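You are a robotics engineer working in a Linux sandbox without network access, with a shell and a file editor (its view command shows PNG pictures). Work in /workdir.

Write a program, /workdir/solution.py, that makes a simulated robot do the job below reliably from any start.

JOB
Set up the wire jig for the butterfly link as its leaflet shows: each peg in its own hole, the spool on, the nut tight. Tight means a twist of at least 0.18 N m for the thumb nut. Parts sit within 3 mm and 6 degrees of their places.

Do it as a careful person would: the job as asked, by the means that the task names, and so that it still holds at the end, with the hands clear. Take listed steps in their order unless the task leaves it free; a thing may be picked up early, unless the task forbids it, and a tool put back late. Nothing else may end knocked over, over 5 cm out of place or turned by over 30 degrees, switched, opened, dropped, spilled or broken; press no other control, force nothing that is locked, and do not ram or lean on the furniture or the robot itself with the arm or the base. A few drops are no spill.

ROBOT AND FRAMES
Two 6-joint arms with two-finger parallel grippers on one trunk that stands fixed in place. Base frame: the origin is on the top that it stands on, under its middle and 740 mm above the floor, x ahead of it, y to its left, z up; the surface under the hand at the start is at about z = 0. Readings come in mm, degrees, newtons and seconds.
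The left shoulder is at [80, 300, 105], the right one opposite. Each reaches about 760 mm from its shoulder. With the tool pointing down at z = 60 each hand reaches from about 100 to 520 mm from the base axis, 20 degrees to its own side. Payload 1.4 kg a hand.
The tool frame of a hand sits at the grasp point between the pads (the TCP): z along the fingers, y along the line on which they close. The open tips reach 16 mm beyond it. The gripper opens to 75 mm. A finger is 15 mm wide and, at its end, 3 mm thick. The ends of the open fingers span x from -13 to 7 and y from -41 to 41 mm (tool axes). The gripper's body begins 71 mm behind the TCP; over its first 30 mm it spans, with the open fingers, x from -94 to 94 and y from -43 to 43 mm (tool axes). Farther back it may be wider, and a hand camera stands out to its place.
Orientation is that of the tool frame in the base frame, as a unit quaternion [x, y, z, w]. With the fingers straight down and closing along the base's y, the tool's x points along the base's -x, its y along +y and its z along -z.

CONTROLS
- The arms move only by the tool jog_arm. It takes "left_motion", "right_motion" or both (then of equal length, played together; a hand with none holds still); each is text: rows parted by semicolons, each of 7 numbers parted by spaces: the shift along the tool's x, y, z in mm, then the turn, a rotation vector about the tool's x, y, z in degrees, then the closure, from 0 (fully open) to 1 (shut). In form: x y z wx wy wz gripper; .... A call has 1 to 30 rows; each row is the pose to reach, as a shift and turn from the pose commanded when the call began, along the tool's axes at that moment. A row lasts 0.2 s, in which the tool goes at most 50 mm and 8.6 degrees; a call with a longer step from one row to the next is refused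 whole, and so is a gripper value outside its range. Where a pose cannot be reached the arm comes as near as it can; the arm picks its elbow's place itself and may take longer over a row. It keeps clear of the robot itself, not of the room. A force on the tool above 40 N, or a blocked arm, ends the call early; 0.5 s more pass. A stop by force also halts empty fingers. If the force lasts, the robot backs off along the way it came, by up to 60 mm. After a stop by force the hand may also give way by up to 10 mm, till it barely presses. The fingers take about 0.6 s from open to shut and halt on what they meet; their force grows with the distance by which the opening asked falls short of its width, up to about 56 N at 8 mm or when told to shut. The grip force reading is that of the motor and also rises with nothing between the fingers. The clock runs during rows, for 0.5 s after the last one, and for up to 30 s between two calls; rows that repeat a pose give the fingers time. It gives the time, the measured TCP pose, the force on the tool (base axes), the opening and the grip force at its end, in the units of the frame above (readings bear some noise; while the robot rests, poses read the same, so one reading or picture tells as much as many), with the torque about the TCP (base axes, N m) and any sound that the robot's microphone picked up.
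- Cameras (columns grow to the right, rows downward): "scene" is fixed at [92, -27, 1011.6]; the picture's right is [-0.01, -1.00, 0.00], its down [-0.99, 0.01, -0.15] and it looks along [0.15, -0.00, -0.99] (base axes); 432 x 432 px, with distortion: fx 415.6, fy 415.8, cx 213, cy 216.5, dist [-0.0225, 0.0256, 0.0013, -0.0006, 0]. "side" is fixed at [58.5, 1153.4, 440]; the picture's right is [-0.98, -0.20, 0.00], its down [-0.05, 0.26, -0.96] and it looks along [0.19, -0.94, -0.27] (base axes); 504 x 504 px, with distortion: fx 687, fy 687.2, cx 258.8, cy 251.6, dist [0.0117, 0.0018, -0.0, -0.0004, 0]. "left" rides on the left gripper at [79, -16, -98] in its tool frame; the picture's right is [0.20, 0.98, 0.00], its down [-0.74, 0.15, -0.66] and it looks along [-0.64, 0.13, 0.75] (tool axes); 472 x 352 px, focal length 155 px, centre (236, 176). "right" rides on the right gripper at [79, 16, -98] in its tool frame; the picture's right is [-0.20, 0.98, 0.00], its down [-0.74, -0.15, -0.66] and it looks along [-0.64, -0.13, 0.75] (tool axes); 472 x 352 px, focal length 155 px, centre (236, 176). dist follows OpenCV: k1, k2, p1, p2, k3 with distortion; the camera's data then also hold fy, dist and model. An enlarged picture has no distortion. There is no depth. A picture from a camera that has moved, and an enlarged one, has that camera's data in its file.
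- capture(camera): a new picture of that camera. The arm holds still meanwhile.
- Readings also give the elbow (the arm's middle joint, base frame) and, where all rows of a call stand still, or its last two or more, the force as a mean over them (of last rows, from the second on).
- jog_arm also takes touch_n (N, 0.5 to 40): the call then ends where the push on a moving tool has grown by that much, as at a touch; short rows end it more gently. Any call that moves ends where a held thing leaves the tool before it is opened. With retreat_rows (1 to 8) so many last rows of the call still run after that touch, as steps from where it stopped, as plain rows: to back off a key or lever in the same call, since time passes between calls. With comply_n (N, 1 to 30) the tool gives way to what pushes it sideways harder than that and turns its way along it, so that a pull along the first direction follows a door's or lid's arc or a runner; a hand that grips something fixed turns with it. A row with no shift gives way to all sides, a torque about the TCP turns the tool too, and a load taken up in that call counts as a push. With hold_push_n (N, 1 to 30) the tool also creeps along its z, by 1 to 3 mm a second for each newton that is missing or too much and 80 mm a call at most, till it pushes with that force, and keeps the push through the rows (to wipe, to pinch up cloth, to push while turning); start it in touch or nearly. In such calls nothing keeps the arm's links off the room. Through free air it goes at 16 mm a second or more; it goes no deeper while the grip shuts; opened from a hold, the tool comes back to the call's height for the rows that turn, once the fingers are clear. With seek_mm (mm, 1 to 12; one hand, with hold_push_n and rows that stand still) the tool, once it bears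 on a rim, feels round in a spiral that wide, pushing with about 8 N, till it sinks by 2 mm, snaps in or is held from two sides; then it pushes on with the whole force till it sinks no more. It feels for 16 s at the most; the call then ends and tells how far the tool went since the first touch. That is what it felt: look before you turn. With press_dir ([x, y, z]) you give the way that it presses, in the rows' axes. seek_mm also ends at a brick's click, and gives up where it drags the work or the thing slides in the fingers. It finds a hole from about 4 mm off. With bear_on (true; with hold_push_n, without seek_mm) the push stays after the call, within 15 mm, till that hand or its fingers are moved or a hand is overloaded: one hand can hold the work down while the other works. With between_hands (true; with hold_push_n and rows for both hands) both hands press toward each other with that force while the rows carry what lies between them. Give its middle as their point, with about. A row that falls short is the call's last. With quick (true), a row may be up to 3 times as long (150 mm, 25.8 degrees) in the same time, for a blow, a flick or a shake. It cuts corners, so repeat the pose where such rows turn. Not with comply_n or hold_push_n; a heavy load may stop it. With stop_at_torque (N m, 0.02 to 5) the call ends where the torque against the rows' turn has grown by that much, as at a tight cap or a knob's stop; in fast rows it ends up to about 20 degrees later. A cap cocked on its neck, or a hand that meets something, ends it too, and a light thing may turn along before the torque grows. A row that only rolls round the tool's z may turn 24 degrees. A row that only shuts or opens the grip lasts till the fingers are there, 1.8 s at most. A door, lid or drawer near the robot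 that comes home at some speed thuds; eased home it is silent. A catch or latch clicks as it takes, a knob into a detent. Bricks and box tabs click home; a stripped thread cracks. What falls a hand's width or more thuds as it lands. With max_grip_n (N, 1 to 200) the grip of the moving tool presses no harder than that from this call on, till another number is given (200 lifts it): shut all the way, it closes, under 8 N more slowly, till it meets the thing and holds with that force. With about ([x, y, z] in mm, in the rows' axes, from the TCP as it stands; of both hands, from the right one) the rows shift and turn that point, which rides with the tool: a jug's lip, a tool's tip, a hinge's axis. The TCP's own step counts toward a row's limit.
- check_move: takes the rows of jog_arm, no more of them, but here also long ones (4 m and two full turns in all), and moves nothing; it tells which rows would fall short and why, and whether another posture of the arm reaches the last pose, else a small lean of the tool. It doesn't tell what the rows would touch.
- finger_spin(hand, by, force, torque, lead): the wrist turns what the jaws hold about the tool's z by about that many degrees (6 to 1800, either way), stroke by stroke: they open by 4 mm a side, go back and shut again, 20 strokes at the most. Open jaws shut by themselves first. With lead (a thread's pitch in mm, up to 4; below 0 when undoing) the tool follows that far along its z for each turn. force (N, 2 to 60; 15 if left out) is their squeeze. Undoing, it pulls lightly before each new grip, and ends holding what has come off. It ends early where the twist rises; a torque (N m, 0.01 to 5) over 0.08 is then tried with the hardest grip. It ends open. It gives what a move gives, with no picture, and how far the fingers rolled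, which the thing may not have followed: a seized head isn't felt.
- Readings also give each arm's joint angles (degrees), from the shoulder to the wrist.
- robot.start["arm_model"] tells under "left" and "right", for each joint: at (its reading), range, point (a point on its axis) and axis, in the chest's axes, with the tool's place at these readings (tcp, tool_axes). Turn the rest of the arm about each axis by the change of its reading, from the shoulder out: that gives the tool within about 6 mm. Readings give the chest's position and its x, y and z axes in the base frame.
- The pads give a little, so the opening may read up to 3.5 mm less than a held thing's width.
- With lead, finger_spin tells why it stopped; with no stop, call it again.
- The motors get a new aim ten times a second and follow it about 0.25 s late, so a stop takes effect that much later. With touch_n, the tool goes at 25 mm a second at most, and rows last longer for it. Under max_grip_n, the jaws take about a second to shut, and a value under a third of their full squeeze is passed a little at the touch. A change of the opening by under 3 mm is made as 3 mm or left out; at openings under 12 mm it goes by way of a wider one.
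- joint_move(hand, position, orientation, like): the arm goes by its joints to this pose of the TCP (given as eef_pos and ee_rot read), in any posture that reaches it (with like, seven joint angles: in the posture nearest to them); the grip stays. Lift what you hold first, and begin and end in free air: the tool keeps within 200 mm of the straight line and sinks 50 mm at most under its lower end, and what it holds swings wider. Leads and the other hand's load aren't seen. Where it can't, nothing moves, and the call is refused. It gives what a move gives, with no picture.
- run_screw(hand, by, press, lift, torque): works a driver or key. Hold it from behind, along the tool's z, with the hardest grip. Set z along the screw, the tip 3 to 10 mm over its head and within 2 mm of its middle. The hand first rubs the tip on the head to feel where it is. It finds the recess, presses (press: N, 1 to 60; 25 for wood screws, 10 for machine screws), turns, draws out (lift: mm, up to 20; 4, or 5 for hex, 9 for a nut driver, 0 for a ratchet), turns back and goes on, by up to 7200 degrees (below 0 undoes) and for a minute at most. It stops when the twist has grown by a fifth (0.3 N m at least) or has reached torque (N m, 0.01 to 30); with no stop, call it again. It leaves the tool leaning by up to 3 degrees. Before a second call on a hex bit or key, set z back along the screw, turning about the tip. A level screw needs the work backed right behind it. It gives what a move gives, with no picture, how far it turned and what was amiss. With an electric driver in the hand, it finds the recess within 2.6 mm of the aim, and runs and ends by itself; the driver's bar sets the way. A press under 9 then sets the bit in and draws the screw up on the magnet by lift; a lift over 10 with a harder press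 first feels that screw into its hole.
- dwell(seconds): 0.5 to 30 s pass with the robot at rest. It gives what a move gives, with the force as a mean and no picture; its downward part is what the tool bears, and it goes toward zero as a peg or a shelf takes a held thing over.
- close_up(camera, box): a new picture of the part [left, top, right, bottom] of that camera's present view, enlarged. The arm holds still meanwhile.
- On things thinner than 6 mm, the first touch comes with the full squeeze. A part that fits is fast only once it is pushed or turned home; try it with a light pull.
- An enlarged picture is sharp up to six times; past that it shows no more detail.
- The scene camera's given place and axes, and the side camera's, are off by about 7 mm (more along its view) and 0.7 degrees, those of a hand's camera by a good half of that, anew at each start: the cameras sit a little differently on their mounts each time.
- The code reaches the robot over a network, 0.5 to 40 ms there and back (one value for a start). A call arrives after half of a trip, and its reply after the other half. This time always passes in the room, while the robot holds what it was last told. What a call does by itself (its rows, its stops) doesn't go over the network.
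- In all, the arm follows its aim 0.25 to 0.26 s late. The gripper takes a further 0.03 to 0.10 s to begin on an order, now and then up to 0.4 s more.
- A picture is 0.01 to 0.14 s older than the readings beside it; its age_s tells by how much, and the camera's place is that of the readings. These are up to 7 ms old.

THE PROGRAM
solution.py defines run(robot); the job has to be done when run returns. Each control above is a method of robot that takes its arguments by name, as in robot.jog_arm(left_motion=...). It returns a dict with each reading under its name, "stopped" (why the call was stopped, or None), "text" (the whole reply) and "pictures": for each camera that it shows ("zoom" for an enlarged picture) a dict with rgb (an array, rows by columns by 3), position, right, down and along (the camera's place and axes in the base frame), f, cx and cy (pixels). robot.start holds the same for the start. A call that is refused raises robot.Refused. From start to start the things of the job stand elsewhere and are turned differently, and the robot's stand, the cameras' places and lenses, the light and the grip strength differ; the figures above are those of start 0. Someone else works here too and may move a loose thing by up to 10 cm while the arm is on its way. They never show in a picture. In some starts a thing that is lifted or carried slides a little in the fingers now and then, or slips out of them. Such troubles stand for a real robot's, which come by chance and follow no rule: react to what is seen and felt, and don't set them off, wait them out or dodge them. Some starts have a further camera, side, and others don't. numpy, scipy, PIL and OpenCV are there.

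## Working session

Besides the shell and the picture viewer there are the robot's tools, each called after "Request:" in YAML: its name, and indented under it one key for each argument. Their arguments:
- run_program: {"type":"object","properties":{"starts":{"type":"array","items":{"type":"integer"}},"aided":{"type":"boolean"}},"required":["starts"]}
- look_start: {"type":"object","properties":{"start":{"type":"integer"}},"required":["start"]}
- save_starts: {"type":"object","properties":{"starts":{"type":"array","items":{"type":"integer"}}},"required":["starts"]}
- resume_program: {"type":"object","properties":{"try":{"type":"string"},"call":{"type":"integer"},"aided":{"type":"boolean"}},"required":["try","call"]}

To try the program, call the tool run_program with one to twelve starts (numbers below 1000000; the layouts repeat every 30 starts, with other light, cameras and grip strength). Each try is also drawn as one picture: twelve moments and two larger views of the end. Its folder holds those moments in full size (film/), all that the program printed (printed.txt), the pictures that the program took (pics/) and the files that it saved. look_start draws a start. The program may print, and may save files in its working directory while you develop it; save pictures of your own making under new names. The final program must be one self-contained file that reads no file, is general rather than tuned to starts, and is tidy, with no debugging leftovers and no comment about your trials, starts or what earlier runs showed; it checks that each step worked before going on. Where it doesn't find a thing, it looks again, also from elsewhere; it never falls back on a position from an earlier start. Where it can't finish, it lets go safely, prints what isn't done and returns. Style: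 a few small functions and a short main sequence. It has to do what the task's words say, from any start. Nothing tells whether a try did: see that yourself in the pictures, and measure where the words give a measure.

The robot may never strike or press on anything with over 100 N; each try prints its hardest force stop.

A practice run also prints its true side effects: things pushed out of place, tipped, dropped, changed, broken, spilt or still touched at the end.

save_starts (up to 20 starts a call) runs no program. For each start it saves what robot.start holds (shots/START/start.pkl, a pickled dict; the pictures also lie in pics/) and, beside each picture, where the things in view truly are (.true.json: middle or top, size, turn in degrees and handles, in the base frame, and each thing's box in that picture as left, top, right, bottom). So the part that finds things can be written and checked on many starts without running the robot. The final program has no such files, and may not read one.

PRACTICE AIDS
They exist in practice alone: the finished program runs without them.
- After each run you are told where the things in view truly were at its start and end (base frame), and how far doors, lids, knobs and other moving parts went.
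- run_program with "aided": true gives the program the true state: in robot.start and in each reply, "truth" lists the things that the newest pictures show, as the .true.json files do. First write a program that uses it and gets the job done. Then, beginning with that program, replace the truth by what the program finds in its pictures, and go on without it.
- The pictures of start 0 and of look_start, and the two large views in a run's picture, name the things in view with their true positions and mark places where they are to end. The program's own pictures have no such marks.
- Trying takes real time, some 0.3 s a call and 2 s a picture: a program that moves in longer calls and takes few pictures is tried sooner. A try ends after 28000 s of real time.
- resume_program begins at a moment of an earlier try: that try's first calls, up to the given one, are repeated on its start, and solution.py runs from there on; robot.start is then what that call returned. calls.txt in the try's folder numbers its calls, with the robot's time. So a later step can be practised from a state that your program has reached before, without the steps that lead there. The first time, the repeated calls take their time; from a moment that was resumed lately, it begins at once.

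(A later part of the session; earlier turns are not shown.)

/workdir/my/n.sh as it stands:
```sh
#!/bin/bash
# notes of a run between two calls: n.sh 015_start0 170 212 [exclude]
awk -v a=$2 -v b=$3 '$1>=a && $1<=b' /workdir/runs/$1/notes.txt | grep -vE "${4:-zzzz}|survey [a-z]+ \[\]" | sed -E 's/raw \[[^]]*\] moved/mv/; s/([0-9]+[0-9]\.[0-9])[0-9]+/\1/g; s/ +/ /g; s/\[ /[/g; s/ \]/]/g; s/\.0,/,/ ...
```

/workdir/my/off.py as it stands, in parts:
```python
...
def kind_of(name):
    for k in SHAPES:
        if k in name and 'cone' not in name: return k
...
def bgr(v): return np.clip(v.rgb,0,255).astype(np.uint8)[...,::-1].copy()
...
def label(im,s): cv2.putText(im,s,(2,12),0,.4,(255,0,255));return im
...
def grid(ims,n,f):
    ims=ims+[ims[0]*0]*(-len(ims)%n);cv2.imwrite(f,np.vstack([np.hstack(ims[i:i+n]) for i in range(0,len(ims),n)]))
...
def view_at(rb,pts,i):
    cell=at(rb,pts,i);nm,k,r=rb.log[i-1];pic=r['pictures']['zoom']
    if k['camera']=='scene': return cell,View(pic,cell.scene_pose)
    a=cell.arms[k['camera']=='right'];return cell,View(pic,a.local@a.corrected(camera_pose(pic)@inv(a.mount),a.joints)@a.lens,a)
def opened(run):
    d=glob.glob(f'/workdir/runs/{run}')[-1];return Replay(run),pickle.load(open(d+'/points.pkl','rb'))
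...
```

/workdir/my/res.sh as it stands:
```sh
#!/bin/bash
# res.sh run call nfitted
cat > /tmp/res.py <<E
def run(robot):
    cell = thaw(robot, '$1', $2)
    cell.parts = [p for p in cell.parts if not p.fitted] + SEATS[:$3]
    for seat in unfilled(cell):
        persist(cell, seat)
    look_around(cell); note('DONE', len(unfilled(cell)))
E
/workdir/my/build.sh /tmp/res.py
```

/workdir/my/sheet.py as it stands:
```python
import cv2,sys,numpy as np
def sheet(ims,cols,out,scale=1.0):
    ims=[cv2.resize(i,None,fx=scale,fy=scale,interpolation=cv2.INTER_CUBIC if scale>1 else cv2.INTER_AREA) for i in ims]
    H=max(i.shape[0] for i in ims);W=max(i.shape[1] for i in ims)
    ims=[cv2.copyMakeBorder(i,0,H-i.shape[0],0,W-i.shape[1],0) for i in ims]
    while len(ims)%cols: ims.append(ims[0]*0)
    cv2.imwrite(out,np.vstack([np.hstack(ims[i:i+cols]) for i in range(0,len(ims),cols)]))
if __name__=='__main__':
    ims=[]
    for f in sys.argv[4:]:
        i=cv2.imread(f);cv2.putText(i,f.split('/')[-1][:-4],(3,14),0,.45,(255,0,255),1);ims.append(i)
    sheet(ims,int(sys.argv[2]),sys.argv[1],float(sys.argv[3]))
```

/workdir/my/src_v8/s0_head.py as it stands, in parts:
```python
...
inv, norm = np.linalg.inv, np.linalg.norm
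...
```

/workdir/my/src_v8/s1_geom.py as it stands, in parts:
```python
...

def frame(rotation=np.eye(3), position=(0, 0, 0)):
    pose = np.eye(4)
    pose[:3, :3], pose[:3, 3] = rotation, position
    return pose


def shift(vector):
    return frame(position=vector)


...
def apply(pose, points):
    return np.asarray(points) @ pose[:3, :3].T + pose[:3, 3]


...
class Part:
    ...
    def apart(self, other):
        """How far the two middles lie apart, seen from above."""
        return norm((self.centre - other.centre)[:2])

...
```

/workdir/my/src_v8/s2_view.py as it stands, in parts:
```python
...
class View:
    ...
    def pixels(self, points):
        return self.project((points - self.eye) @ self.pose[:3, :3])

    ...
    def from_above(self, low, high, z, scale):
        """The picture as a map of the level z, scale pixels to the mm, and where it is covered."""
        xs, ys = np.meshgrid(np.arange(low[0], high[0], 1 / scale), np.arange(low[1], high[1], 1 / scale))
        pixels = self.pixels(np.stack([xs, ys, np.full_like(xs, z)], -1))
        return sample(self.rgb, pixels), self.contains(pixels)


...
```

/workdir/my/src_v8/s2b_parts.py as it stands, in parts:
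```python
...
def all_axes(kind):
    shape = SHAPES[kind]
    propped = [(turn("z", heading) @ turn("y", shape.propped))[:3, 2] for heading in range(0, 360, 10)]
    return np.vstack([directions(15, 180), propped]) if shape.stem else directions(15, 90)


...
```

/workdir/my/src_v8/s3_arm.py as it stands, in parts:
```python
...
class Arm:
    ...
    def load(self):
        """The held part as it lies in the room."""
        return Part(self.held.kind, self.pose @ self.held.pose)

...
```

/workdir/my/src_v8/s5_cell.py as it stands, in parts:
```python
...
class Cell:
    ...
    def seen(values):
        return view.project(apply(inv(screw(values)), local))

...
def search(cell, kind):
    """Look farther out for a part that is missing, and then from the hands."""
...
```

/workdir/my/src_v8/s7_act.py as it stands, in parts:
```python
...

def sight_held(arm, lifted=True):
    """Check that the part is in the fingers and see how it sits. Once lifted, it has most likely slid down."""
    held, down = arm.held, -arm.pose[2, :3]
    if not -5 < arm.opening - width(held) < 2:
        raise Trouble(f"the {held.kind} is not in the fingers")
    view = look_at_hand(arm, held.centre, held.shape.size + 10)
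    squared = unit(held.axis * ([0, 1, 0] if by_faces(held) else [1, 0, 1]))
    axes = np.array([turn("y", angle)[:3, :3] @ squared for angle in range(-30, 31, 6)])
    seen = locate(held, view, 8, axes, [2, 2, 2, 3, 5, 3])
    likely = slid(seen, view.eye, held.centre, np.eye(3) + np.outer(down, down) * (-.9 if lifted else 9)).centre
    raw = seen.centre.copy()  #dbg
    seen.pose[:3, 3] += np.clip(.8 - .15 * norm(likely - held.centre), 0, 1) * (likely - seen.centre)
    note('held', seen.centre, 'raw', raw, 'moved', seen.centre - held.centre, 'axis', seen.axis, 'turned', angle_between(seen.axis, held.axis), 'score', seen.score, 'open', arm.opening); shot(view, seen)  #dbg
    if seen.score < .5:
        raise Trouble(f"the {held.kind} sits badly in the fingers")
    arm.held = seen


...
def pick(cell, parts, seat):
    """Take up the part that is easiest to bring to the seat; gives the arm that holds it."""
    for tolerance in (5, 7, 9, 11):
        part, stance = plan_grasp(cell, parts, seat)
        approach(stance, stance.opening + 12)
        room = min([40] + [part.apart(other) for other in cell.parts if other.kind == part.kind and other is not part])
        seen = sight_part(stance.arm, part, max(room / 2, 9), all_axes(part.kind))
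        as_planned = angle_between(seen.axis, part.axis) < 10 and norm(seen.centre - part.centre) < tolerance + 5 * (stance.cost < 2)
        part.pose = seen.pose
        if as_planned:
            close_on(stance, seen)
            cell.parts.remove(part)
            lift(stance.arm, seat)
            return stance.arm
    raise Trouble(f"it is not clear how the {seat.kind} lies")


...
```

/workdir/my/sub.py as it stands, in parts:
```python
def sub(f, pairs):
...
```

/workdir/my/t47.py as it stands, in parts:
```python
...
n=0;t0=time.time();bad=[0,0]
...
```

```bash
cd /workdir && cat my/t25.py; my/n.sh 029_start94 496 700 "down" | cut -c1-230 | head -50; ls shots/4/ shots/4/pics 2>/dev/null; python3 - <<'E'
import json,glob
for f in glob.glob('/workdir/shots/4/pics/*scene*.true.json'):
    d=json.load(open(f)); d=d if isinstance(d,list) else d.get('things',d)
    for t in d:
        if any(k in t['name'] for k in ('collar','board','jig','plate','mat')): print({k:v for k,v in t.items() if k!='box'})
E
```

```text
exec(open('/workdir/my/off.py').read())
def show(c,kind,seat=None):
    t=time.time();seat=seat or [s for s in SEATS if s.kind==kind and all(s.apart(p)>3 or p.kind!=kind for p in c.parts)][0]
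    try:
        p,st=plan_grasp(c,c.loose(kind),seat);print('   tool z',st.pose[:3,2],'x',st.pose[:3,0],'blind',round(blindness(st.arm,st.pose,p),1),'t',round(time.time()-t,1))
        st.arm.held=st.hold;c.parts.remove(p);s2=seat_stance(st.arm,seat,st.hold);print('   seat',s2.cost,None if s2.pose is None else s2.pose[:3,0])
        if s2.cost>25 and not by_stem(st.hold): put,rest,s3=plan_rest(st.arm);print('   rest',put.centre,put.axis,s3.cost,round(time.time()-t,1))
    except Trouble as e: print(e,time.time()-t)
if __name__=='__main__':
  for run,i,kind in(('017_start16',285,'blue'),('017_start13',257,'blue'),('017_start13',310,'blue'),('017_start5',593,'red'),('017_start5',956+1,'nut'),('017_start5',635,'spool'),('017_start4',405,'spool')):
    rb,pts=opened(run);c=at(rb,pts,i);c.failures=[]
    for a in c.arms: a.held=None
    show(c,kind)
496 SEATED spool [0.61 0.13 -0.5] 0.12 2.14
496 plan collar [-255.7 103.3 13.5] 44 left cost 32.4 8.27 hold [0.5 -2.29 24.7] [-0 -0.98 -0.21] open 18.3 [54.1 3.98 123.5 84.0 84.6 -85.5]
505 sight collar [-266.2 104.4 13.] raw 15.2 moved [-10.4 1.07 -0.5] tilt 41.2 turned 3.60 score 1.49
505 plan collar [-266.2 104.4 13.] 41 right cost 32.7 9.70 hold [0.5 -0 27.] [0 1 0.] open 17.0 [62.7 49.6 63.4 42.7 44.9 31.9]
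518 sight collar [-263.5 103.1 13.5] raw 17.0 moved [2.74 -1.27 0.5] tilt 44.2 turned 2.99 score 0.89
523 sight collar [-264.3 102.0 13.4] raw 14.1 moved [-0.83 -1.12 -0.05] tilt 41.7 turned 2.62 score 0.96
533 sight collar [-264.4 100.6 12.5] raw 13.1 moved [-0.14 -1.4 -0.89] tilt 48.3 turned 8.96 score 1.04
540 sight collar [-265.7 100.7 13.4] raw 13.1 moved [-1.29 0.1 0.89] tilt 43.5 turned 7.04 score 0.85
552 sight collar [-269.1 98.1 14.2] raw 11.4 moved [-3.4 -2.62 0.83] tilt 26.9 turned 16.6 score 1.15
558 closing [-0.02 -2.39 -0.14] [-0.01 1 0.01]
559 TROUBLE the collar is not in the fingers
567 jig moved [0.11 0.23 0 0 0 -0.03]
568 still [1.82,1.82,1.82,1.83,1.8,1.82,1.84,1.86]
579 survey nut [([-203,-39,20.0],0,1.4),([-268,103,4.0],180,0.44),([42,-305,13.0],90,-0.08)]
583 survey collar [([-266,103,10.0],24,1.04),([22,6,43.0],90,0.52),([0,-28,43.0],90,0.26),([39,-29,43.0],90,0.47)]
589 jig 23 [0.34 -1.44 1.52 0.07 0.28 -0.06]
590 SEATED collar [9.29 2.45 8.51] 1.79 -0.04
590 plan collar [-266.0 103.4 10.] 24 left cost 53.4 20.4 hold [-3.82 -0 16.7] [0.73 0.25 -0.63] open 40.0 [17.4 0.49 131.1 76.7 82.3 6.67]
601 sight collar [-275.3 101.2 8.5] raw 8.86 moved [-9.34 -2.23 -1.5] tilt 17.7 turned 6.00 score 1.53
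601 plan collar [-275.3 101.2 8.5] 18 left cost 47.2 14.2 hold [-3.68 0 15.6] [0.63 0.25 -0.74] open 40.0 [22.8 -5.72 134.3 75.4 85.5 11.9]
604 sight collar [-275.6 103.1 9.] raw 9.41 moved [-0.28 1.91 0.5] tilt 20.2 turned 2.51 score 1.60
608 sight collar [-275.3 102.7 8.92] raw 9.55 moved [0.35 -0.39 -0.08] tilt 20.5 turned 0.49 score 1.59
610 sight collar [-275.1 102.5 8.9] raw 9.88 moved [0.17 -0.14 -0.02] tilt 20.7 turned 0.71 score 1.70
617 sight collar [-275 102.1 8.82] raw 9.58 moved [0.14 -0.4 -0.08] tilt 20.6 turned 0.41 score 1.67
618 TOUCH [0.12 0.58 -3.65] [2.54 4.78 9.1] 0.40
620 sight collar [-275.0 101.7 8.73] raw 9.07 moved [-0.04 -0.4 -0.09] tilt 20.7 turned 0.32 score 1.68
621 TOUCH [0.24 0.39 -3.53] [2.39 3.34 9.] 0.40
622 closing [-1.82 0.15 3.21] [0.64 0.24 -0.73]
623 TROUBLE the collar is not in the fingers
630 jig moved [0.03 0.09 0 0 0 -0.01]
631 still [1.81,1.82,1.81,1.83,1.8,1.82,1.84,1.85]
642 survey nut [([-203,-39,19.0],0,1.41),([-271,105,12.0],35,0.49),([50,-302,13.0],90,0.16)]
646 survey collar [([-271,106,4.0],0,1.47),([23,6,43.0],90,0.52),([0,-28,43.0],90,0.27),([39,-29,43.0],90,0.46)]
652 jig 23 [0.54 -1.13 1.71 0.11 0.27 0.02]
653 SEATED collar [9.19 2.45 10.3] 0.19 -0.07
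653 TROUBLE no way to take the collar
658 jig moved [-0 -0 0 0 0 -0.]
659 still [1.82,1.82,1.81,1.83,1.8,1.82,1.85,1.86]
670 survey nut [([-203,-39,20.0],0,1.4),([-271,105,12.0],35,0.49),([49,-306,13.0],90,0.29)]
674 survey collar [([-271,106,4.0],0,1.47),([23,6,43.0],90,0.52),([0,-28,43.0],90,0.26),([39,-29,43.0],90,0.46)]
680 jig 24 [0.56 -1.04 1.74 0.12 0.28 -0.04]
681 SEATED collar [9.27 2.44 9.37] 1.82 -0.04
681 TROUBLE no way to take the collar
686 jig moved [-0 -0 0 0 0 0.]
687 still [1.82,1.82,1.82,1.83,1.8,1.82,1.85,1.86]
698 survey nut [([-203,-39,20.0],0,1.4),([-271,105,12.0],35,0.49),([44,-302,13.0],90,0.17)]
shots/4/:
pics
start.pkl

shots/4/pics:
000_left.json
000_left.png
000_left.true.json
000_right.json
000_right.png
000_right.true.json
000_scene.json
000_scene.png
000_scene.true.json
000_side.json
000_side.png
000_side.true.json
{'name': 'brake collar', 'centre': [140.0, 244.0, 13.0], 'size': [30.0, 29.0, 9.0], 'yaw': 153.0, 'tilt': 44, 'foot_top_z': [-3.0, 29.0]}
{'name': 'wire jig leaflet', 'centre': [485.0, 171.0, 133.0], 'size': [420.0, 193.0, 265.0], 'yaw': -50.0, 'tilt': 0, 'foot_top_z': [0.0, 265.0]}
```

```bash
cd /workdir && python3 - <<'E'
import json,glob
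d=json.load(open('/workdir/shots/4/pics/000_scene.true.json')); d=d if isinstance(d,list) else d.get('things',d)
for t in d: print(t['name'],t.get('centre'),t.get('size'),t.get('yaw'),t.get('tilt'))
E
cat my/off.py; ls shots | wc -l
```

```text
small blue peg [248.0, -244.0, 15.0] [14.0, 14.0, 29.0] 172.0 0
small blue peg [256.0, -166.0, 25.0] [14.0, 14.0, 29.0] 123.0 0
small blue peg [366.0, -14.0, 25.0] [14.0, 14.0, 29.0] 24.0 0
small blue peg [126.0, -71.0, 15.0] [14.0, 14.0, 29.0] -1.0 0
medium red peg [404.0, -44.0, 25.0] [20.0, 20.0, 29.0] 51.0 0
medium red peg [509.0, -86.0, 25.0] [20.0, 20.0, 29.0] 17.0 0
large yellow peg [293.0, -282.0, 15.0] [26.0, 26.0, 29.0] 107.0 0
large yellow peg [260.0, 148.0, 25.0] [26.0, 26.0, 29.0] -121.0 0
copper wire spool [228.0, 221.0, 25.0] [50.0, 50.0, 30.0] -16.0 0
brake collar [140.0, 244.0, 13.0] [30.0, 29.0, 9.0] 153.0 44
thumb nut [65.0, 112.0, 17.0] [26.0, 26.0, 14.0] -27.0 0
short brown ring cone [309.0, 451.0, 28.0] [34.0, 34.0, 55.0] -50.0 0
wire jig leaflet [485.0, 171.0, 133.0] [420.0, 193.0, 265.0] -50.0 0
tall brown ring cone [303.0, 505.0, 40.0] [34.0, 34.0, 80.0] -50.0 0
teal t-shirt [612.0, -412.0, 36.0] None None None
white basket [621.0, -408.0, 43.0] [300.0, 240.0, 85.0] 40.0 0
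# offline helpers: exec this to get the program's namespace + log loading + replay
import glob,pickle,sys,os,time,json
sys.path.insert(0,'/workdir/my')
from sheet import sheet
exec(compile(''.join(open(f).read() for f in sorted(glob.glob('/workdir/src/s*.py'))),'/workdir/solution.py','exec'))
np.set_printoptions(precision=2, suppress=True, linewidth=200)
def note(*a): print(*a)
def load(run):
    d=glob.glob(f'/workdir/runs/{run}')[-1];st,notes=pickle.load(open(d+'/head.pkl','rb'))
    return st,[x for f in sorted(glob.glob(d+'/log[0-9]*.pkl')) for x in pickle.load(open(f,'rb'))],notes
def kind_of(name):
    for k in SHAPES:
        if k in name and 'cone' not in name: return k
class Replay:
    class Refused(Exception): pass
    def __init__(s,run): s.start,s.log,s.notes=load(run);s.i=0
    def __getattr__(s,name):
        def f(**k):
            n,kk,r=s.log[s.i];s.i+=1
            assert n==name,(s.i,n,name)
            if isinstance(r,str): raise s.Refused(r)
            return r
        return f
DSS=[1,3,4,9,10,12,13,14,16,17,30]
def ds(s):
    D=pickle.load(open(f'/workdir/my/ds_{s}.pkl','rb'))
    for v in D['fing']+D['tiles']+D['sights']+[t[k] for t in D['th'] for k in('scene','hand') if t[k]]: v.rgb=v.rgb.astype(np.float32)
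    return D
def bgr(v): return np.clip(v.rgb,0,255).astype(np.uint8)[...,::-1].copy()
def crop(im,c,h,out=None):
    r=cv2.getRectSubPix(im,(int(2*h),int(2*h)),(float(c[0]),float(c[1])))
    return cv2.resize(r,(out,out),interpolation=cv2.INTER_CUBIC) if out else r
def label(im,s): cv2.putText(im,s,(2,12),0,.4,(255,0,255));return im
def draw(v,p,out=128,rad=30,txt='',least=.2):
    c=v.pixels(p.centre);r=rad*v.f/((p.centre-v.eye)@v.pose[:3,2]);im=crop(bgr(v),c,r,out);k=out/int(2*r)
    pts,px,n,w=outline(p,v);w=w*v.shows(pts)
    for u,ww in zip(px,w):
        if ww>least: cv2.circle(im,tuple(np.round(((u-c)*k+out/2-.5)*16).astype(int)),4,(0,255,0) if ww>.9 else (255,0,255),-1,cv2.LINE_AA,4)
    return label(im,txt)
def shot(*a): pass
def mkview(e):
    import types
    v=View(e['pic'],e['pose']);v.arm=types.SimpleNamespace(lens=e['lens'],opening=e['opening']);v.opening=e['opening'];return v
def grid(ims,n,f):
    ims=ims+[ims[0]*0]*(-len(ims)%n);cv2.imwrite(f,np.vstack([np.hstack(ims[i:i+n]) for i in range(0,len(ims),n)]))
def at(rb,pts,i):
    """cell just before call i (1-based)"""
    cell=Cell(rb);cell.state=([rb.start]+[x[2] for x in rb.log[:i-1] if 'left_eef_pos' in x[2]])[-1];d=pts[i-1]
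    vars(cell).update(d['cell']);cell.parts=[Part(*p) for p in d['parts']]
    for a,(v,h) in zip(cell.arms,d['arms']): vars(a).update(v);a.held=h and Part(*h)
    return cell
def view_at(rb,pts,i):
    cell=at(rb,pts,i);nm,k,r=rb.log[i-1];pic=r['pictures']['zoom']
    if k['camera']=='scene': return cell,View(pic,cell.scene_pose)
    a=cell.arms[k['camera']=='right'];return cell,View(pic,a.local@a.corrected(camera_pose(pic)@inv(a.mount),a.joints)@a.lens,a)
def opened(run):
    d=glob.glob(f'/workdir/runs/{run}')[-1];return Replay(run),pickle.load(open(d+'/points.pkl','rb'))
def nominal(s):
    cell=pickle.load(open(f'/workdir/my/ds_{s}.pkl','rb'))['cell'];cell.failures=[]
    for a in cell.arms: a.local=np.eye(4);a.held=None
    return cell
20
```

```bash
cd /workdir && cat src/s2_view.py src/s2c_survey.py; sed -n 98,206p src/s2b_parts.py
```

```text
# ---------------------------------------------------------------- pictures

class View:
    """An enlarged picture and the pose from which it was taken."""

    def __init__(self, picture, pose, arm=None):
        self.rgb, self.pose, self.arm = picture["rgb"].astype(np.float32), pose, arm
        self.f, self.middle = picture["f"], np.array([picture["cx"], picture["cy"]]) - .5
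        if arm:
            self.reading, self.joints, self.opening = camera_pose(picture) @ inv(arm.mount), arm.joints, arm.opening

    @property
    def eye(self):
        return self.pose[:3, 3]

    def project(self, local):
        return self.middle + self.f * local[..., :2] / np.maximum(local[..., 2:], 1.)

    def pixels(self, points):
        return self.project((points - self.eye) @ self.pose[:3, :3])

    def rays(self, pixels):
        flat = (np.asarray(pixels, float) - self.middle) / self.f
        return unit(np.concatenate([flat, np.ones_like(flat[..., :1])], -1) @ self.pose[:3, :3].T)

    def at_height(self, pixels, z):
        rays = self.rays(pixels)
        return self.eye + rays * (z - self.eye[2]) / rays[..., 2:]

    def contains(self, pixels, border=0.):
        return ((pixels >= border) & (pixels <= np.array(self.rgb.shape[1::-1]) - 1 - border)).all(-1)

    def shows(self, points):
        """Which points lie in the picture and not behind a finger of the hand that took it."""
        shown = self.contains(self.pixels(points), 3)
        if self.arm:
            points, eye = apply(self.arm.lens @ inv(self.pose), points), self.arm.lens[:3, 3]
            x, y, z = (points[:, None] + (eye - points)[:, None] * np.linspace(0, .7, 45)[:, None]).T
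            depth = np.abs(y) - self.opening / 2
            shown &= ~((z < TIP + 1) & (x < 8) & (x > finger_back(z) - 1) & (depth > -.4) & (depth < 6.5 - .2 * z)).any(0)
        return shown

    def smooth(self):
        return cv2.GaussianBlur(self.rgb, (0, 0), .9)

    def facing(self, centre, radius, scale):
        """The view turned straight at the centre and cut to the radius, scale pixels to the mm."""
        view, half = copy.copy(self), int(radius * scale)
        view.pose, view.f = frame_along(centre - self.eye, self.eye), scale * norm(centre - self.eye)
        view.middle = np.array([half, half], float)
        grid = np.stack(np.meshgrid(*[np.arange(2 * half + 1)] * 2), -1)
        view.rgb = sample(cv2.GaussianBlur(self.rgb, (0, 0), .35 * self.f / view.f), self.pixels(self.eye + 100 * view.rays(grid)))
        return view

    def from_above(self, low, high, z, scale):
        """The picture as a map of the level z, scale pixels to the mm, and where it is covered."""
        xs, ys = np.meshgrid(np.arange(low[0], high[0], 1 / scale), np.arange(low[1], high[1], 1 / scale))
        pixels = self.pixels(np.stack([xs, ys, np.full_like(xs, z)], -1))
        return sample(self.rgb, pixels), self.contains(pixels)


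def sample(image, pixels):
    grid = pixels.astype(np.float32).reshape(len(pixels), -1, 2)
    values = cv2.remap(image, grid, None, cv2.INTER_LINEAR, borderMode=cv2.BORDER_REPLICATE)
    return values.reshape(pixels.shape[:-1] + image.shape[2:])


def close_up(cell, camera, pose, centre, radius):
    """An enlarged picture of the ball about the centre, by a camera at that pose."""
    whole = View(cell.robot.start["pictures"][camera], pose)
    corners = whole.pixels(centre + radius * directions(45, 180))
    size = np.array(whole.rgb.shape[1::-1])
    half = size / 2 * np.clip((np.ptp(corners, axis=0) / size).max(), 1 / 6, 1)
    middle = np.clip((corners.min(0) + corners.max(0)) / 2, half, size - half)
    box = [int(round(value)) for value in (*(middle - half), *(middle + half))]
    return cell.call("close_up", camera=camera, box=box)["pictures"]["zoom"]


def look(cell, arm, centre, radius):
    """A view of a place in the room from a hand's camera or, with no arm, from the scene camera."""
    if arm is None:
        return View(close_up(cell, "scene", cell.scene_pose, centre, radius), cell.scene_pose)
    picture = close_up(cell, arm.name, arm.pose @ arm.lens, centre, radius)
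    return View(picture, arm.local @ arm.corrected(camera_pose(picture) @ inv(arm.mount), arm.joints) @ arm.lens, arm)


def look_at_hand(arm, centre, radius):
    """A view in the tool frame."""
    return View(close_up(arm.cell, arm.name, arm.lens, np.array(centre), radius), arm.lens, arm)


# ---------------------------------------------------------------- finding the jig

def dark_spots(view, low, high, scale=3):
    """Middles of the round dark spots, as large as the jig's holes, at the level of its plate."""
    level = PLATE_TOP - 1
    image, covered = view.from_above(low, high, level, scale)
    grey = cv2.GaussianBlur(image.mean(2), (0, 0), .4 * scale)
    ground = cv2.morphologyEx(grey, cv2.MORPH_CLOSE, cv2.getStructuringElement(cv2.MORPH_ELLIPSE, (11 * scale,) * 2))
    dark = 1 - grey / (ground + 3)
    response = cv2.GaussianBlur(np.clip(dark - .25, 0, .3), (0, 0), 2 * scale)
    covered = ndimage.minimum_filter(covered, 11 * scale, mode="constant")
    peaks = (response == ndimage.maximum_filter(response, 8 * scale)) & (response > .07) & covered
    spots, reach = [], 5 * scale
    for row, col in np.argwhere(peaks):
        patch = np.clip(dark[row - reach:row + reach + 1, col - reach:col + reach + 1] - .65 * dark[row, col], 0, .1)
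        if patch.any() and not patch[[0, -1]].any() and not patch[:, [0, -1]].any():
            spots.append([*(low + (ndimage.center_of_mass(patch)[::-1] + np.array([col, row]) - reach) / scale), level])
    return np.array(spots).reshape(-1, 3)


def match_grid(spots, max_shift):
    """Pair the spots with the jig's holes by growing the grid from a seed; gives both lists of indices."""
    best, grid = (0, [], []), HOLES[:, :2]
    if len(spots) < 8:
        return best[1:]
    tree = cKDTree(spots[:, :2])
    crowded = np.argsort(tree.query(spots[:, :2], 8)[0].sum(1))
    for seed, hole in itertools.product(spots[crowded[:3], :2], grid):
        if norm(seed - hole) > max_shift:
            continue
        placed = grid + seed - hole
        for reach, tolerance in ((27, 5), (45, 3), (200, 3), (200, 2)):
            gaps, nearest = tree.query(placed)
            good = (gaps < tolerance) & (norm(grid - hole, axis=1) < reach)
            warp = cv2.findHomography(grid[good], spots[nearest[good], :2])[0] if good.sum() >= 5 else None
            if warp is None:
                break
            placed = cv2.perspectiveTransform(grid[None], warp)[0]
        else:
            best = max(best, (good.sum() - .01 * norm(seed - hole), np.flatnonzero(good), nearest[good]), key=lambda m: m[0])
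    return best[1:]


def match_near(spots, max_shift, parts):
    """Pair the spots with empty holes nearby, by the shift on which most of them agree; a smaller shift is likelier."""
    offsets = spots - HOLES[:, None] + UP
    empty = np.array([[all(part.distance(hole + UP) > 0 for part in parts)] for hole in HOLES])
    holes, chosen = np.nonzero((norm(offsets, axis=2) < max_shift) & empty)
    votes = offsets[holes, chosen]
    agreeing = max(norm(votes[:, None] - votes, axis=2) < 2.5, key=lambda same: same.sum() - .15 * norm(votes[same].mean(0)), default=[])
    return holes[agreeing], chosen[agreeing]


def resect(view, points, pixels, spread):
    """The view's pose that best explains the pixels, given how far off it may be (mm, degrees)."""
    spread = np.repeat(spread, 3)

    def errors(step):
        seen = view.project(apply(inv(view.pose @ screw(step)), points))
        return np.r_[(seen - pixels).ravel() / .35, step / spread]

    return view.pose @ screw(least_squares(errors, np.zeros(6), loss="soft_l1").x)


def register(view, max_shift, spread, parts=()):
    """Correct the view's pose by the jig's holes; gives the indices of the holes that it shows."""
    low, high = HOLES.min(0)[:2] - max_shift - 10, HOLES.max(0)[:2] + max_shift + 10
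    spots = dark_spots(view, low, high)
    holes, chosen = match_grid(spots, max_shift) if max_shift > 15 else match_near(spots, max_shift, parts)
    if len(holes) < 5:
        return []
    view.pose = resect(view, HOLES[holes] - UP, view.pixels(spots[chosen]), spread)
    return holes


def find_jig(cell):
    """Place the robot and the scene camera in the jig's frame."""
    cell.base = np.eye(4)
    cell.scene_pose = camera_pose(cell.robot.start["pictures"]["scene"])
    for middle in ((290, 30), (290, 200), (290, -140)):
        view = look(cell, None, np.r_[middle, PLATE_TOP], 210)
        spots = dark_spots(view, np.subtract(middle, 230.), np.add(middle, 230.), 2)
        if len(spots) < 30:
            continue
        gaps, near = cKDTree(spots).query(spots, 5)
        links = (spots[near] - spots[:, None])[np.abs(gaps - 18) < 1.5]
        field = np.median(spots[(np.abs(gaps - 18) < 1.5).sum(1) >= 3], axis=0)
        heading = np.degrees(np.angle(((links[:, 0] + 1j * links[:, 1]) ** 4).sum())) / 4
        found = []
        for quarter in range(4):
            base = shift(HOLES.mean(0) * [1, 1, 0]) @ turn("z", -heading - 90 * quarter) @ shift(-field * [1, 1, 0])
            holes, chosen = match_grid(apply(base, spots), 40)
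            if len(holes) >= 28:
                base = shift((HOLES[holes] - apply(base, spots[chosen])).mean(0) * [1, 1, 0]) @ base
                ends = apply(inv(base), [[x, y, PLATE_TOP] for x in (-55, 122) for y in (-45, -25, 25, 45)])
                light = sample(view.rgb, view.pixels(ends)).mean(1)
                found.append((light[:4].mean() - light[4:].mean(), base))
        if found:
            cell.base = max(found, key=lambda guess: guess[0])[1]
            cell.scene_pose = cell.base @ cell.scene_pose
            view = look(cell, None, HOLES.mean(0), 90)
            if len(register(view, 8, (9, .7))) >= 25:
                cell.scene_pose = view.pose
                return
    raise Trouble("the jig was not found")


def distinct(scores, scale):
    """The scores, capped by how much they fall off 5 mm away; along a mere straight edge they do not."""
    ring = np.abs(np.hypot(*np.mgrid[-6 * scale:6 * scale + 1, -6 * scale:6 * scale + 1]) - 5 * scale) < .7
    return np.minimum(scores, 2.5 * (scores - [cv2.dilate(layer, ring.astype(np.uint8)) for layer in scores]))


def may_be_loose(cell, centre, eye):
    """Whether something seen there is within reach, and neither a known part nor the furniture."""
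    sight = centre + unit(eye - centre) * np.arange(-30, 100, 3)[:, None]
    known = any(part.distance(sight).min() < 2 for part in cell.parts)
    in_reach = min(norm(centre - arm.foot) for arm in cell.arms) < 620
    return in_reach and not known and room_distance(cell, sight[sight[:, 2] >= centre[2]]).min() > -6


def likely_places(cell, kind, tiles):
    """The places in the tiles (view, centre, radius) that look most like that kind of part."""
    axes, found, places = directions(22.5 if kind in ("collar", "nut") else 30, 90), [], []
    for view, centre, radius in tiles:
        scores, ray = match(view, kind, centre, radius, axes, 1)
        scores = distinct(scores, 1)
        best = scores.max(0)
        peaks = np.argwhere((best == ndimage.maximum_filter(best, 15)) & (best > .4))
        found += [(best[row, col], axes[scores[:, row, col].argmax()], view.eye, ray(row, col)) for row, col in peaks]
    for _, axis, eye, ray in sorted(found, key=lambda peak: -peak[0]):
        centre = resting(kind, axis, eye, ray).centre
        if may_be_loose(cell, centre, eye) and all(norm((centre - other)[:2]) > 13 for other in places):
            places.append(centre)
            yield centre


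def seen_from_afar(kind, view, centre):
    axes = all_axes(kind)
    scores, ray = match(view, kind, centre, 10, axes, 2)
    scores[0] += .1
    middle = np.s_[:, 9:-9, 9:-9]
    i, row, col = np.unravel_index(scores[middle].argmax(), scores[middle].shape)
    seen = locate(resting(kind, axes[i], view.eye, ray(row + 9, col + 9)), view, 6, axes, [3, 3, 3, 4, 4, 4])
    upright = seen.tilt < (13 if seen.shape.bore else 22)
    part = resting(kind, UP if upright else levelled(seen, view).axis, view.eye, seen.centre - view.eye)
    part.score = distinct(scores[i:i + 1], 2)[middle][0, row, col] - doubt(seen, view)
    return part


def survey(cell, tiles):
    """Add to the known parts those that the tiles show. From afar, a place where a try has failed counts for less."""
    arm = tiles[0][0].arm
    for kind in ("blue", "red", "spool", "yellow", "nut", "collar"):
        missing = len(PATTERN.get(kind, [kind])) - sum(part.kind == kind for part in cell.parts)
        places = itertools.islice(likely_places(cell, kind, tiles), missing and missing + 3)
        found = [seen_from_afar(kind, look(cell, arm, place, 44), place) for place in places]
        note('survey', kind, [(p.centre.round(0).tolist(), round(p.tilt), round(float(p.score), 2)) for p in found])  #dbg
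        for part in found:
            part.score -= 0 if arm else .08 * sum(norm(pose[:3, 3] - part.centre) < 30 for pose in cell.failures)
        cell.parts += [part for part in sorted(found, key=lambda part: -part.score)[:missing] if part.score > (.8 if arm else .62)]


    return np.array(scores), lambda row, col: facing.rays([col + reach, row + reach])


def resting(kind, axis, eye, ray, height=60.):
    """The part, slid along a line of sight till it rests on something, as near to that height as it can."""
    rim = SHAPES[kind].surface() @ frame_along(axis, eye)[:3, :3].T
    heights = np.arange(60., 0, -.5)
    centres = eye + ray * ((heights - eye[2]) / ray[2])[:, None]
    points = centres[:, None] + rim
    gaps = np.min([points[..., 2]] + [box_distance(points, box + [[2, 2, -50], [-2, -2, 0]]) for box in (BOARD, PLATE, RACK)], axis=2)
    contacts = [np.argmax(gap < .25) for gap in gaps if gap.min() < .25]
    return Part(kind, frame_along(axis, centres[min(contacts, key=lambda i: abs(heights[i] - height) - 3 * gaps[:, i].min())]))


def edge_offsets(view, pixels, normals, reach):
    """How far along its normal the nearest clear edge lies from each pixel, and how clear it is."""
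    steps = np.arange(-np.ceil(reach) - 1, np.ceil(reach) + 1.1, .5)
    lines = sample(view.smooth, pixels[:, None] + normals[:, None] * steps[:, None])
    slope = np.gradient(lines, .5, axis=1)
    strength = norm(2 * slope - slope.mean(2, keepdims=True), axis=2) / (lines.mean((1, 2))[:, None] + 25)
    strength = ndimage.gaussian_filter1d(strength, 1.2, axis=1)
    left, middle, right = strength[:, :-2], strength[:, 1:-1], strength[:, 2:]
    merit = (middle >= left) * (middle > right) * np.sqrt(middle) * np.exp(-(steps[1:-1] / reach) ** 2)
    best = np.arange(len(pixels)), merit.argmax(1)
    left, middle, right = left[best], middle[best], right[best]
    offsets = steps[1:-1][best[1]] + .25 * (right - left) / np.maximum(2 * middle - left - right, 1e-9)
    clear = (merit[best] > 0) * middle ** 2 / (middle ** 2 + .035 ** 2)
    return offsets * (clear > 0), clear


def refine(part, view, spread):
    """Fit the part's pose to the edges in the view. The spread (mm, degrees) tells how far off it may be."""
    prior, total, part = 1 / np.square(spread), np.zeros(6), Part(part.kind, part.pose)
    for reach in (2., 1.5, 1., 1., .7, .7, .5):
        points, pixels, normals, weights = outline(part, view)
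        weights, scale = weights * view.shows(points), view.f / ((part.centre - view.eye) @ view.pose[:3, 2])
        offsets, clear = edge_offsets(view, pixels, normals, max(reach * scale, 1.5))
        pull = np.stack([((view.pixels(points + .01 * way) - pixels) * normals).sum(1) for way in np.eye(3)], 1) * 100
        slope = np.c_[pull, np.radians(np.cross(points - part.centre, pull))]
        agree = clear / (1 + (offsets / max(.35 * reach * scale, .6)) ** 2) ** 2
        trust = weights ** 2 * agree / (1 + .15 * scale) ** 2
        step = np.linalg.solve(np.diag(prior) + slope.T @ (slope * trust[:, None]), slope.T @ (trust * offsets) - prior * total)
        total += step
        part.pose = screw(np.r_[part.centre + step[:3], step[3:]]) @ frame(part.pose[:3, :3])
    part.score = (weights * (agree - .25)).sum() / part.shape.girth
    return part


def locate(guess, view, radius, axes, spread):
    """The pose near the guess, starting from one of the axes or from the guess itself, that best explains the view."""
    axes = np.array([guess.axis, *axes])
    scores, ray = match(view, guess.kind, guess.centre, radius, axes, 2.)
    merits, found = scores.max((1, 2)), []
    ranked = np.argsort(-merits)
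    stem_first, tilts = axes @ (guess.centre - view.eye) > 0, np.degrees(np.arccos(axes[:, 2].clip(-1, 1)))
    at_rest = np.abs(tilts - np.c_[[0, guess.shape.propped, 90, 180]]) < .01
    tried = {0, *ranked[:5]}.union(*(ranked[group[ranked]][:2] for group in (stem_first, ~stem_first, *at_rest)))
    for i, farther in itertools.product(tried, (-1.4, 0, 1.4)):
        sight = ray(*np.unravel_index(scores[i].argmax(), scores[i].shape))
        centre = view.eye + sight * (norm(guess.centre - view.eye) + farther * spread[2])
        part = refine(Part(guess.kind, frame_along(axes[i], centre)), view, spread)
        faint_boss = .35 * (part.kind == "nut") * ramp(part.axis @ sight, 0, .5)
        likely = .15 * at_rest[:, i].any() - .01 * min(angle_between(part.axis, guess.axis), 8)
        found.append((merits[i] + 2.5 * part.score + faint_boss + likely, part))
        part.score += merits[i]
    return max(found, key=lambda option: option[0])[1]


def all_axes(kind):
    shape = SHAPES[kind]
    propped = [(turn("z", heading) @ turn("y", shape.propped))[:3, 2] for heading in range(0, 360, 10)]
    return np.vstack([directions(15, 180), propped]) if shape.stem else directions(15, 90)


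def axes_near(axis):
    return directions(7, 14) @ frame_along(axis, (0, 0, 0))[:3, :3].T


def doubt(part, view):
    """How much better the brass nut explains what was located as a yellow peg."""
    if part.kind != "yellow":
        return 0.
    rival = locate(Part("nut", part.pose), view, 10, all_axes("nut"), [4] * 6)
    return 2 * max(0, rival.score - part.score - .2)


def levelled(part, view):
    """The part fitted again as standing or lying exactly, if it nearly does."""
    axis = -part.axis if part.tilt > 90 and not part.shape.stem else part.axis
    if 6 < part.tilt % 90 < 84:
        return Part(part.kind, frame_along(axis, part.centre), part.score)
    axis = axis * ([0, 0, 1] if abs(axis[2]) > .5 else [1, 1, 0])
    return Part(part.kind, refine(Part(part.kind, frame_along(axis, part.centre)), view, [3, 3, 3, .4, .4, 5]).pose, part.score)


def slid(part, eye, centre, weights=np.eye(3)):
    """The part moved along its line of sight to where it is nearest to the centre."""
    ray = part.centre - eye
    return Part(part.kind, shift(ray * (ray @ weights @ (centre - part.centre)) / (ray @ weights @ ray)) @ part.pose, part.score)


def grounded(part, eye):
    """The part moved along its line of sight onto what it seems to rest on, or into the hole that it stands in."""
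    top = resting(part.kind, part.axis, eye, part.centre - eye, part.centre[2]).centre
    in_hole = part.tilt < 10 and not part.shape.bore and top[2] > RACK[1, 2] + part.shape.half + 6
    rest = min([top, top - in_hole * part.shape.stem * UP], key=lambda centre: abs(centre[2] - part.centre[2]))
    return slid(part, eye, rest, np.diag(UP)) if abs(rest[2] - part.centre[2]) < 14 else part
```

```bash
cd /workdir && cat > my/t60.py <<'E'
exec(open('/workdir/my/off.py').read())
ims=[]
for run,calls in(('029_start94',(505,518,601,604)),):
    rb,pts=opened(run)
    for i in calls:
        c,v=view_at(rb,pts,i);im=bgr(v);im=(255*(im/255.)**.7).astype(np.uint8)
        for x,col in((-252,(0,255,0)),(-262,(255,0,255))):
            for y in range(60,150,3):
                u=v.pixels(np.array([x,y,10.]));cv2.circle(im,tuple(np.round(u).astype(int).tolist()),1,col,-1)
        ims.append(label(cv2.resize(im,(472,352)),str(i)))
grid(ims,2,'/workdir/my/a.png')
E
python3 my/t60.py
```

```text
(no output)
```

View /workdir/my/a.png

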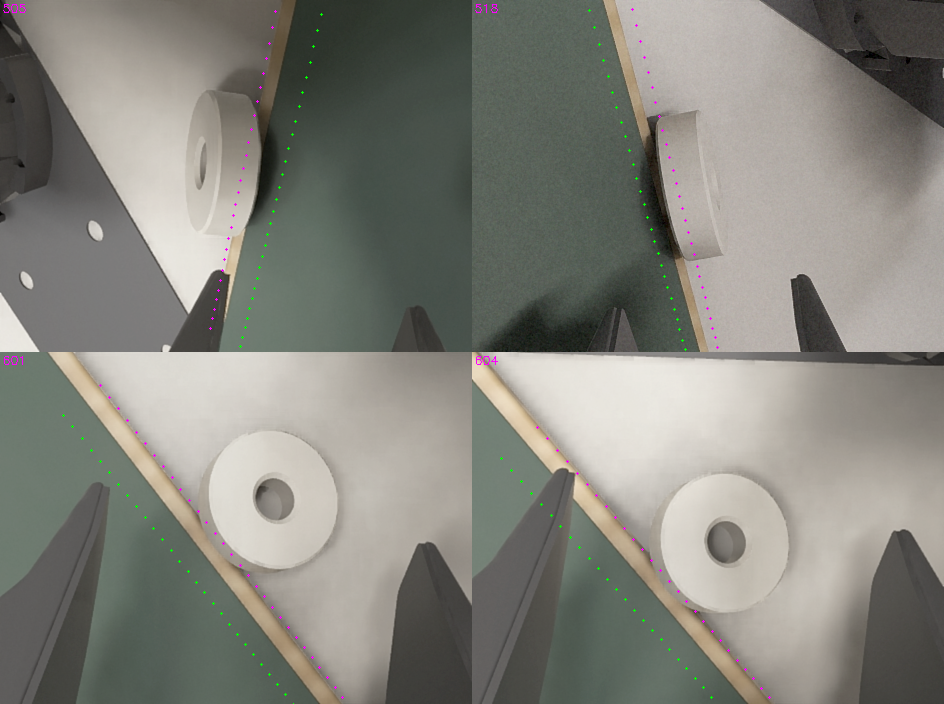

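```bash
cd /workdir && cat > my/t61.py <<'E'
exec(open('/workdir/my/off.py').read())
rows=[]
for run in ['029_start94','029_start34','029_start56','029_start57']+[f'028_start{i}' for i in range(20,26)]:
    rb,pts=opened(run)
    k=[j for j,n in rb.notes if n.startswith('survey')][0]
    idx=[i for i in range(1,k) if rb.log[i-1][0]=='close_up' and rb.log[i-1][1]['camera']=='scene']
    j0=[j for j,n in rb.notes if n.startswith('still')][0]
    tiles=[view_at(rb,pts,i) for i in range(j0+1,j0+9)]
    c=tiles[0][0]
    lo,hi=np.array([-300.,-130]),np.array([310.,230])
    acc=0;w=0
    for _,v in tiles:
        im,cov=v.from_above(lo,hi,10,1);acc=acc+im*cov[...,None];w=w+cov
    im=acc/np.maximum(w,1)[...,None]
    g=np.log(im.mean(2)+10)
    def edge(prof,a,b,o):
        d=np.abs(np.gradient(prof,axis=1));m=np.median(d,axis=0);s=m[a-o:b-o];i=s.argmax();return a+i
    print(run,'x',edge(g[60:300],-280,-240,-300),edge(g[60:300],240,285,-300),'y',edge(g[:,60:540].T,-110,-70,-130),edge(g[:,60:540].T,170,205,-130),'eye',apply(inv(c.base),c.scene_pose[:3,3]),'given',np.array(rb.start['pictures']['scene']['position']))
    if run=='029_start94': print(apply(c.base,[140,244,13.]))
    rows.append(np.clip(im,0,255).astype(np.uint8)[::-1,:,::-1].copy())
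grid(rows[:6],2,'/workdir/my/a.png')
E
python3 my/t61.py
```

```text
029_start94 x -248 268 y -86 185 eye [  28.8   -84.67 1011.26] given [  24.7  -82.3 1007.7]
[-256.65  102.3    13.  ]
029_start34 x -248 269 y -86 186 eye [  16.55  -42.   1004.85] given [  14.3  -36.5 1004.6]
029_start56 x -248 269 y -86 186 eye [  24.52  -44.21 1033.98] given [  25.9  -47.2 1028.1]
029_start57 x -248 263 y -86 186 eye [  95.46 -156.78 1017.83] given [  81.8 -159.5 1029.4]
028_start20 x -248 267 y -86 186 eye [  -8.13   64.57 1000.87] given [  -7.6   57.  1003.3]
028_start21 x -248 264 y -86 186 eye [  62.59 -120.96  988.39] given [  62.3 -122.3  989.2]
028_start22 x -248 266 y -86 186 eye [ 30.71 -14.82 981.63] given [ 35.9 -12.3 976.7]
028_start23 x -248 264 y -86 186 eye [  35.79 -151.93  999.17] given [  41.9 -145.5 1004. ]
028_start24 x -248 272 y -86 186 eye [  88.13  281.13 1022.22] given [  91.5  276.1 1012.4]
028_start25 x -248 271 y -86 186 eye [197.12 380.35 979.91] given [193.6 384.8 982.1]
```

View /workdir/my/a.png

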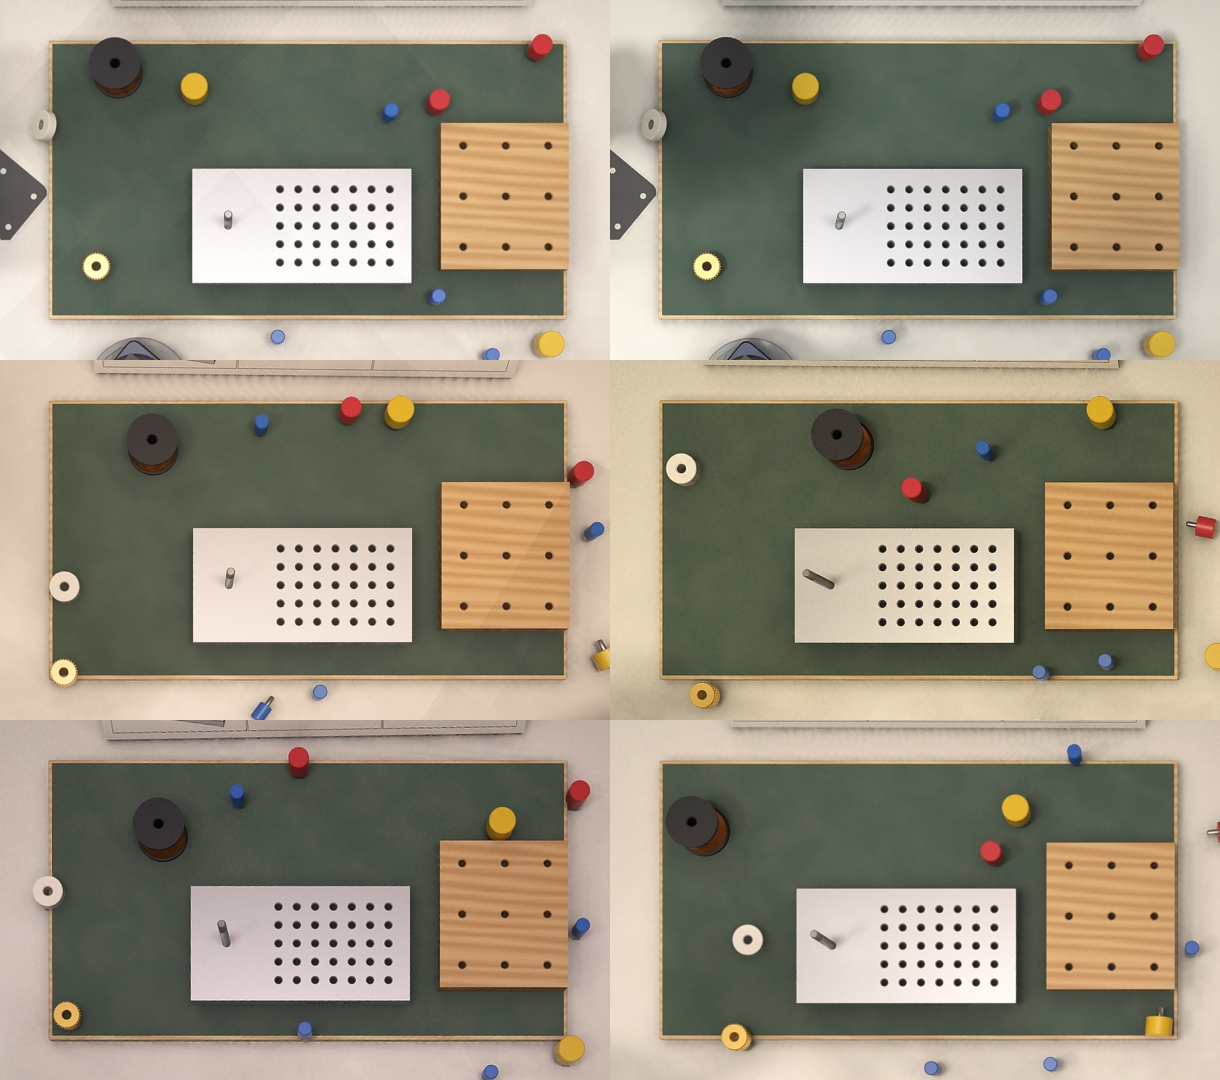

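```bash
cd /workdir && cat > my/t62.py <<'E'
exec(open('/workdir/my/off.py').read())
import re
S=[];H=[]
for d in sorted(glob.glob('/workdir/runs/02[2-9]_start*')):
    run=os.path.basename(d)
    try: s=int(run.split('start')[1])%30
    except: continue
    if s>=20 or not os.path.exists(d+'/points.pkl'): continue
    st,notes=pickle.load(open(d+'/head.pkl','rb'));pts=pickle.load(open(d+'/points.pkl','rb'))
    T=json.load(open(f'/workdir/shots/{s}/pics/000_scene.true.json'));T=T if isinstance(T,list) else T['things']
    prev=''
    for (j,n),(j2,n2) in zip(notes,notes[1:]):
        if n.startswith('plan') and n2.startswith('sight') and not prev.startswith('sight'):
            k=n.split()[1];vec=lambda t:np.array(re.search(r'\[([^\]]*)\]',t).group(1).split(),float)
            a,b=vec(n),vec(n2);base=pts[j]['cell']['base']
            tr=[apply(base,t['centre']) for t in T if kind_of(t['name'])==k]
            if not tr: continue
            t=min(tr,key=lambda t:norm(t-a))
            if norm((t-a)[:2])<12 and int(n.split(']')[1].split()[0])<50: S.append(norm((a-t)[:2]));H.append(norm((b-t)[:2]))
        prev=n
S,H=np.array(S),np.array(H);print(len(S));print('scene',np.percentile(S,[50,90,97,100]));print('hand',np.percentile(H,[50,90,97]),np.sort(H)[-14:])
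E
python3 my/t62.py
```

```text
236
scene [2.22 4.47 6.17 9.57]
hand [2.38 5.28 9.82] [ 8.14  8.63  8.69  8.94  9.04  9.41  9.84 11.31 11.33 12.8  17.02 18.93 20.12 28.42]
```

```bash
cd /workdir && python3 - <<'E'
exec(open('my/sub.py').read())
sub('s7_act.py',[('''def sight_held(arm, lifted=True):''','''def anchor(arm, seen, part):
    """Put a small sideways shift down to the hand, not to the part: the scene camera knows places better."""
    if seen.apart(part) < 13:
        drift = shift((part.centre - seen.centre) * [1, 1, 0])
        arm.local, seen.pose = drift @ arm.local, drift @ seen.pose


def sight_held(arm, lifted=True):'''),
('''all_axes(part.kind))
        as_planned''','''all_axes(part.kind))
        anchor(stance.arm, seen, part)
        as_planned''')])
E
my/res.sh 029_start94 496 9
```

```text
(no output)
```

Request:
resume_program:
  try: "029_start94"
  call: 496

```text
start 94: the program ran to its end; ended at 1053 s after 248 calls; force stops 0; side effects: none; picture: runs/030_start94/film.png
truly, at the start (base frame, mm): small blue peg middle [248.0, -244.0, 15.0], turned 172.0 degrees; small blue peg middle [256.0, -166.0, 25.0], turned 123.0 degrees; small blue peg middle [366.0, -14.0, 25.0], turned 24.0 degrees; small blue peg middle [126.0, -71.0, 15.0], turned -1.0 degrees; medium red peg middle [404.0, -44.0, 25.0], turned 51.0 degrees; medium red peg middle [509.0, -86.0, 25.0], turned 17.0 degrees; large yellow peg middle [293.0, -282.0, 15.0], turned 107.0 degrees; large yellow peg middle [260.0, 148.0, 25.0], turned -121.0 degrees; copper wire spool middle [228.0, 221.0, 25.0], turned -16.0 degrees; brake collar middle [140.0, 244.0, 13.0], turned 153.0 degrees; thumb nut middle [65.0, 112.0, 17.0], turned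 -27.0 degrees; short brown ring cone middle [309.0, 451.0, 28.0], turned -50.0 degrees; wire jig leaflet middle [486.0, 171.0, 133.0], turned -50.0 degrees; tall brown ring cone middle [303.0, 505.0, 40.0], turned -50.0 degrees; teal t-shirt middle [612.0, -412.0, 36.0], its own corners (two of the hem, then the upper outer ends) [[666.0, -470.0, 5.0], [614.0, -419.0, 5.0], [656.0, -311.0, 5.0], [588.0, -503.0, 5.0]], the middle of its top edge [576.0, -333.0, 9.0], 20% lying open; white basket middle [621.0, -408.0, 43.0], turned 40.0 degrees
truly, at the end (base frame, mm): small blue peg middle [246.0, -44.0, 32.0], turned -143.0 degrees; small blue peg middle [198.0, -14.0, 32.0], turned 145.0 degrees; small blue peg middle [266.0, -97.0, 32.0], turned 24.0 degrees; small blue peg middle [274.0, -21.0, 32.0], turned -18.0 degrees; medium red peg middle [207.0, -53.0, 32.0], turned 157.0 degrees; medium red peg middle [230.0, -81.0, 32.0], turned -59.0 degrees; large yellow peg middle [282.0, -60.0, 32.0], turned 153.0 degrees; large yellow peg middle [237.0, -5.0, 32.0], turned -136.0 degrees; copper wire spool middle [179.0, 36.0, 43.0], turned 57.0 degrees; brake collar middle [179.0, 37.0, 62.0], turned -142.0 degrees; thumb nut middle [179.0, 37.0, 74.0], turned 53.0 degrees; short brown ring cone middle [309.0, 451.0, 28.0], turned -50.0 degrees; tall brown ring cone middle [303.0, 505.0, 40.0], turned -50.0 degrees; wire jig leaflet middle [486.0, 171.0, 133.0], turned -50.0 degrees
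```

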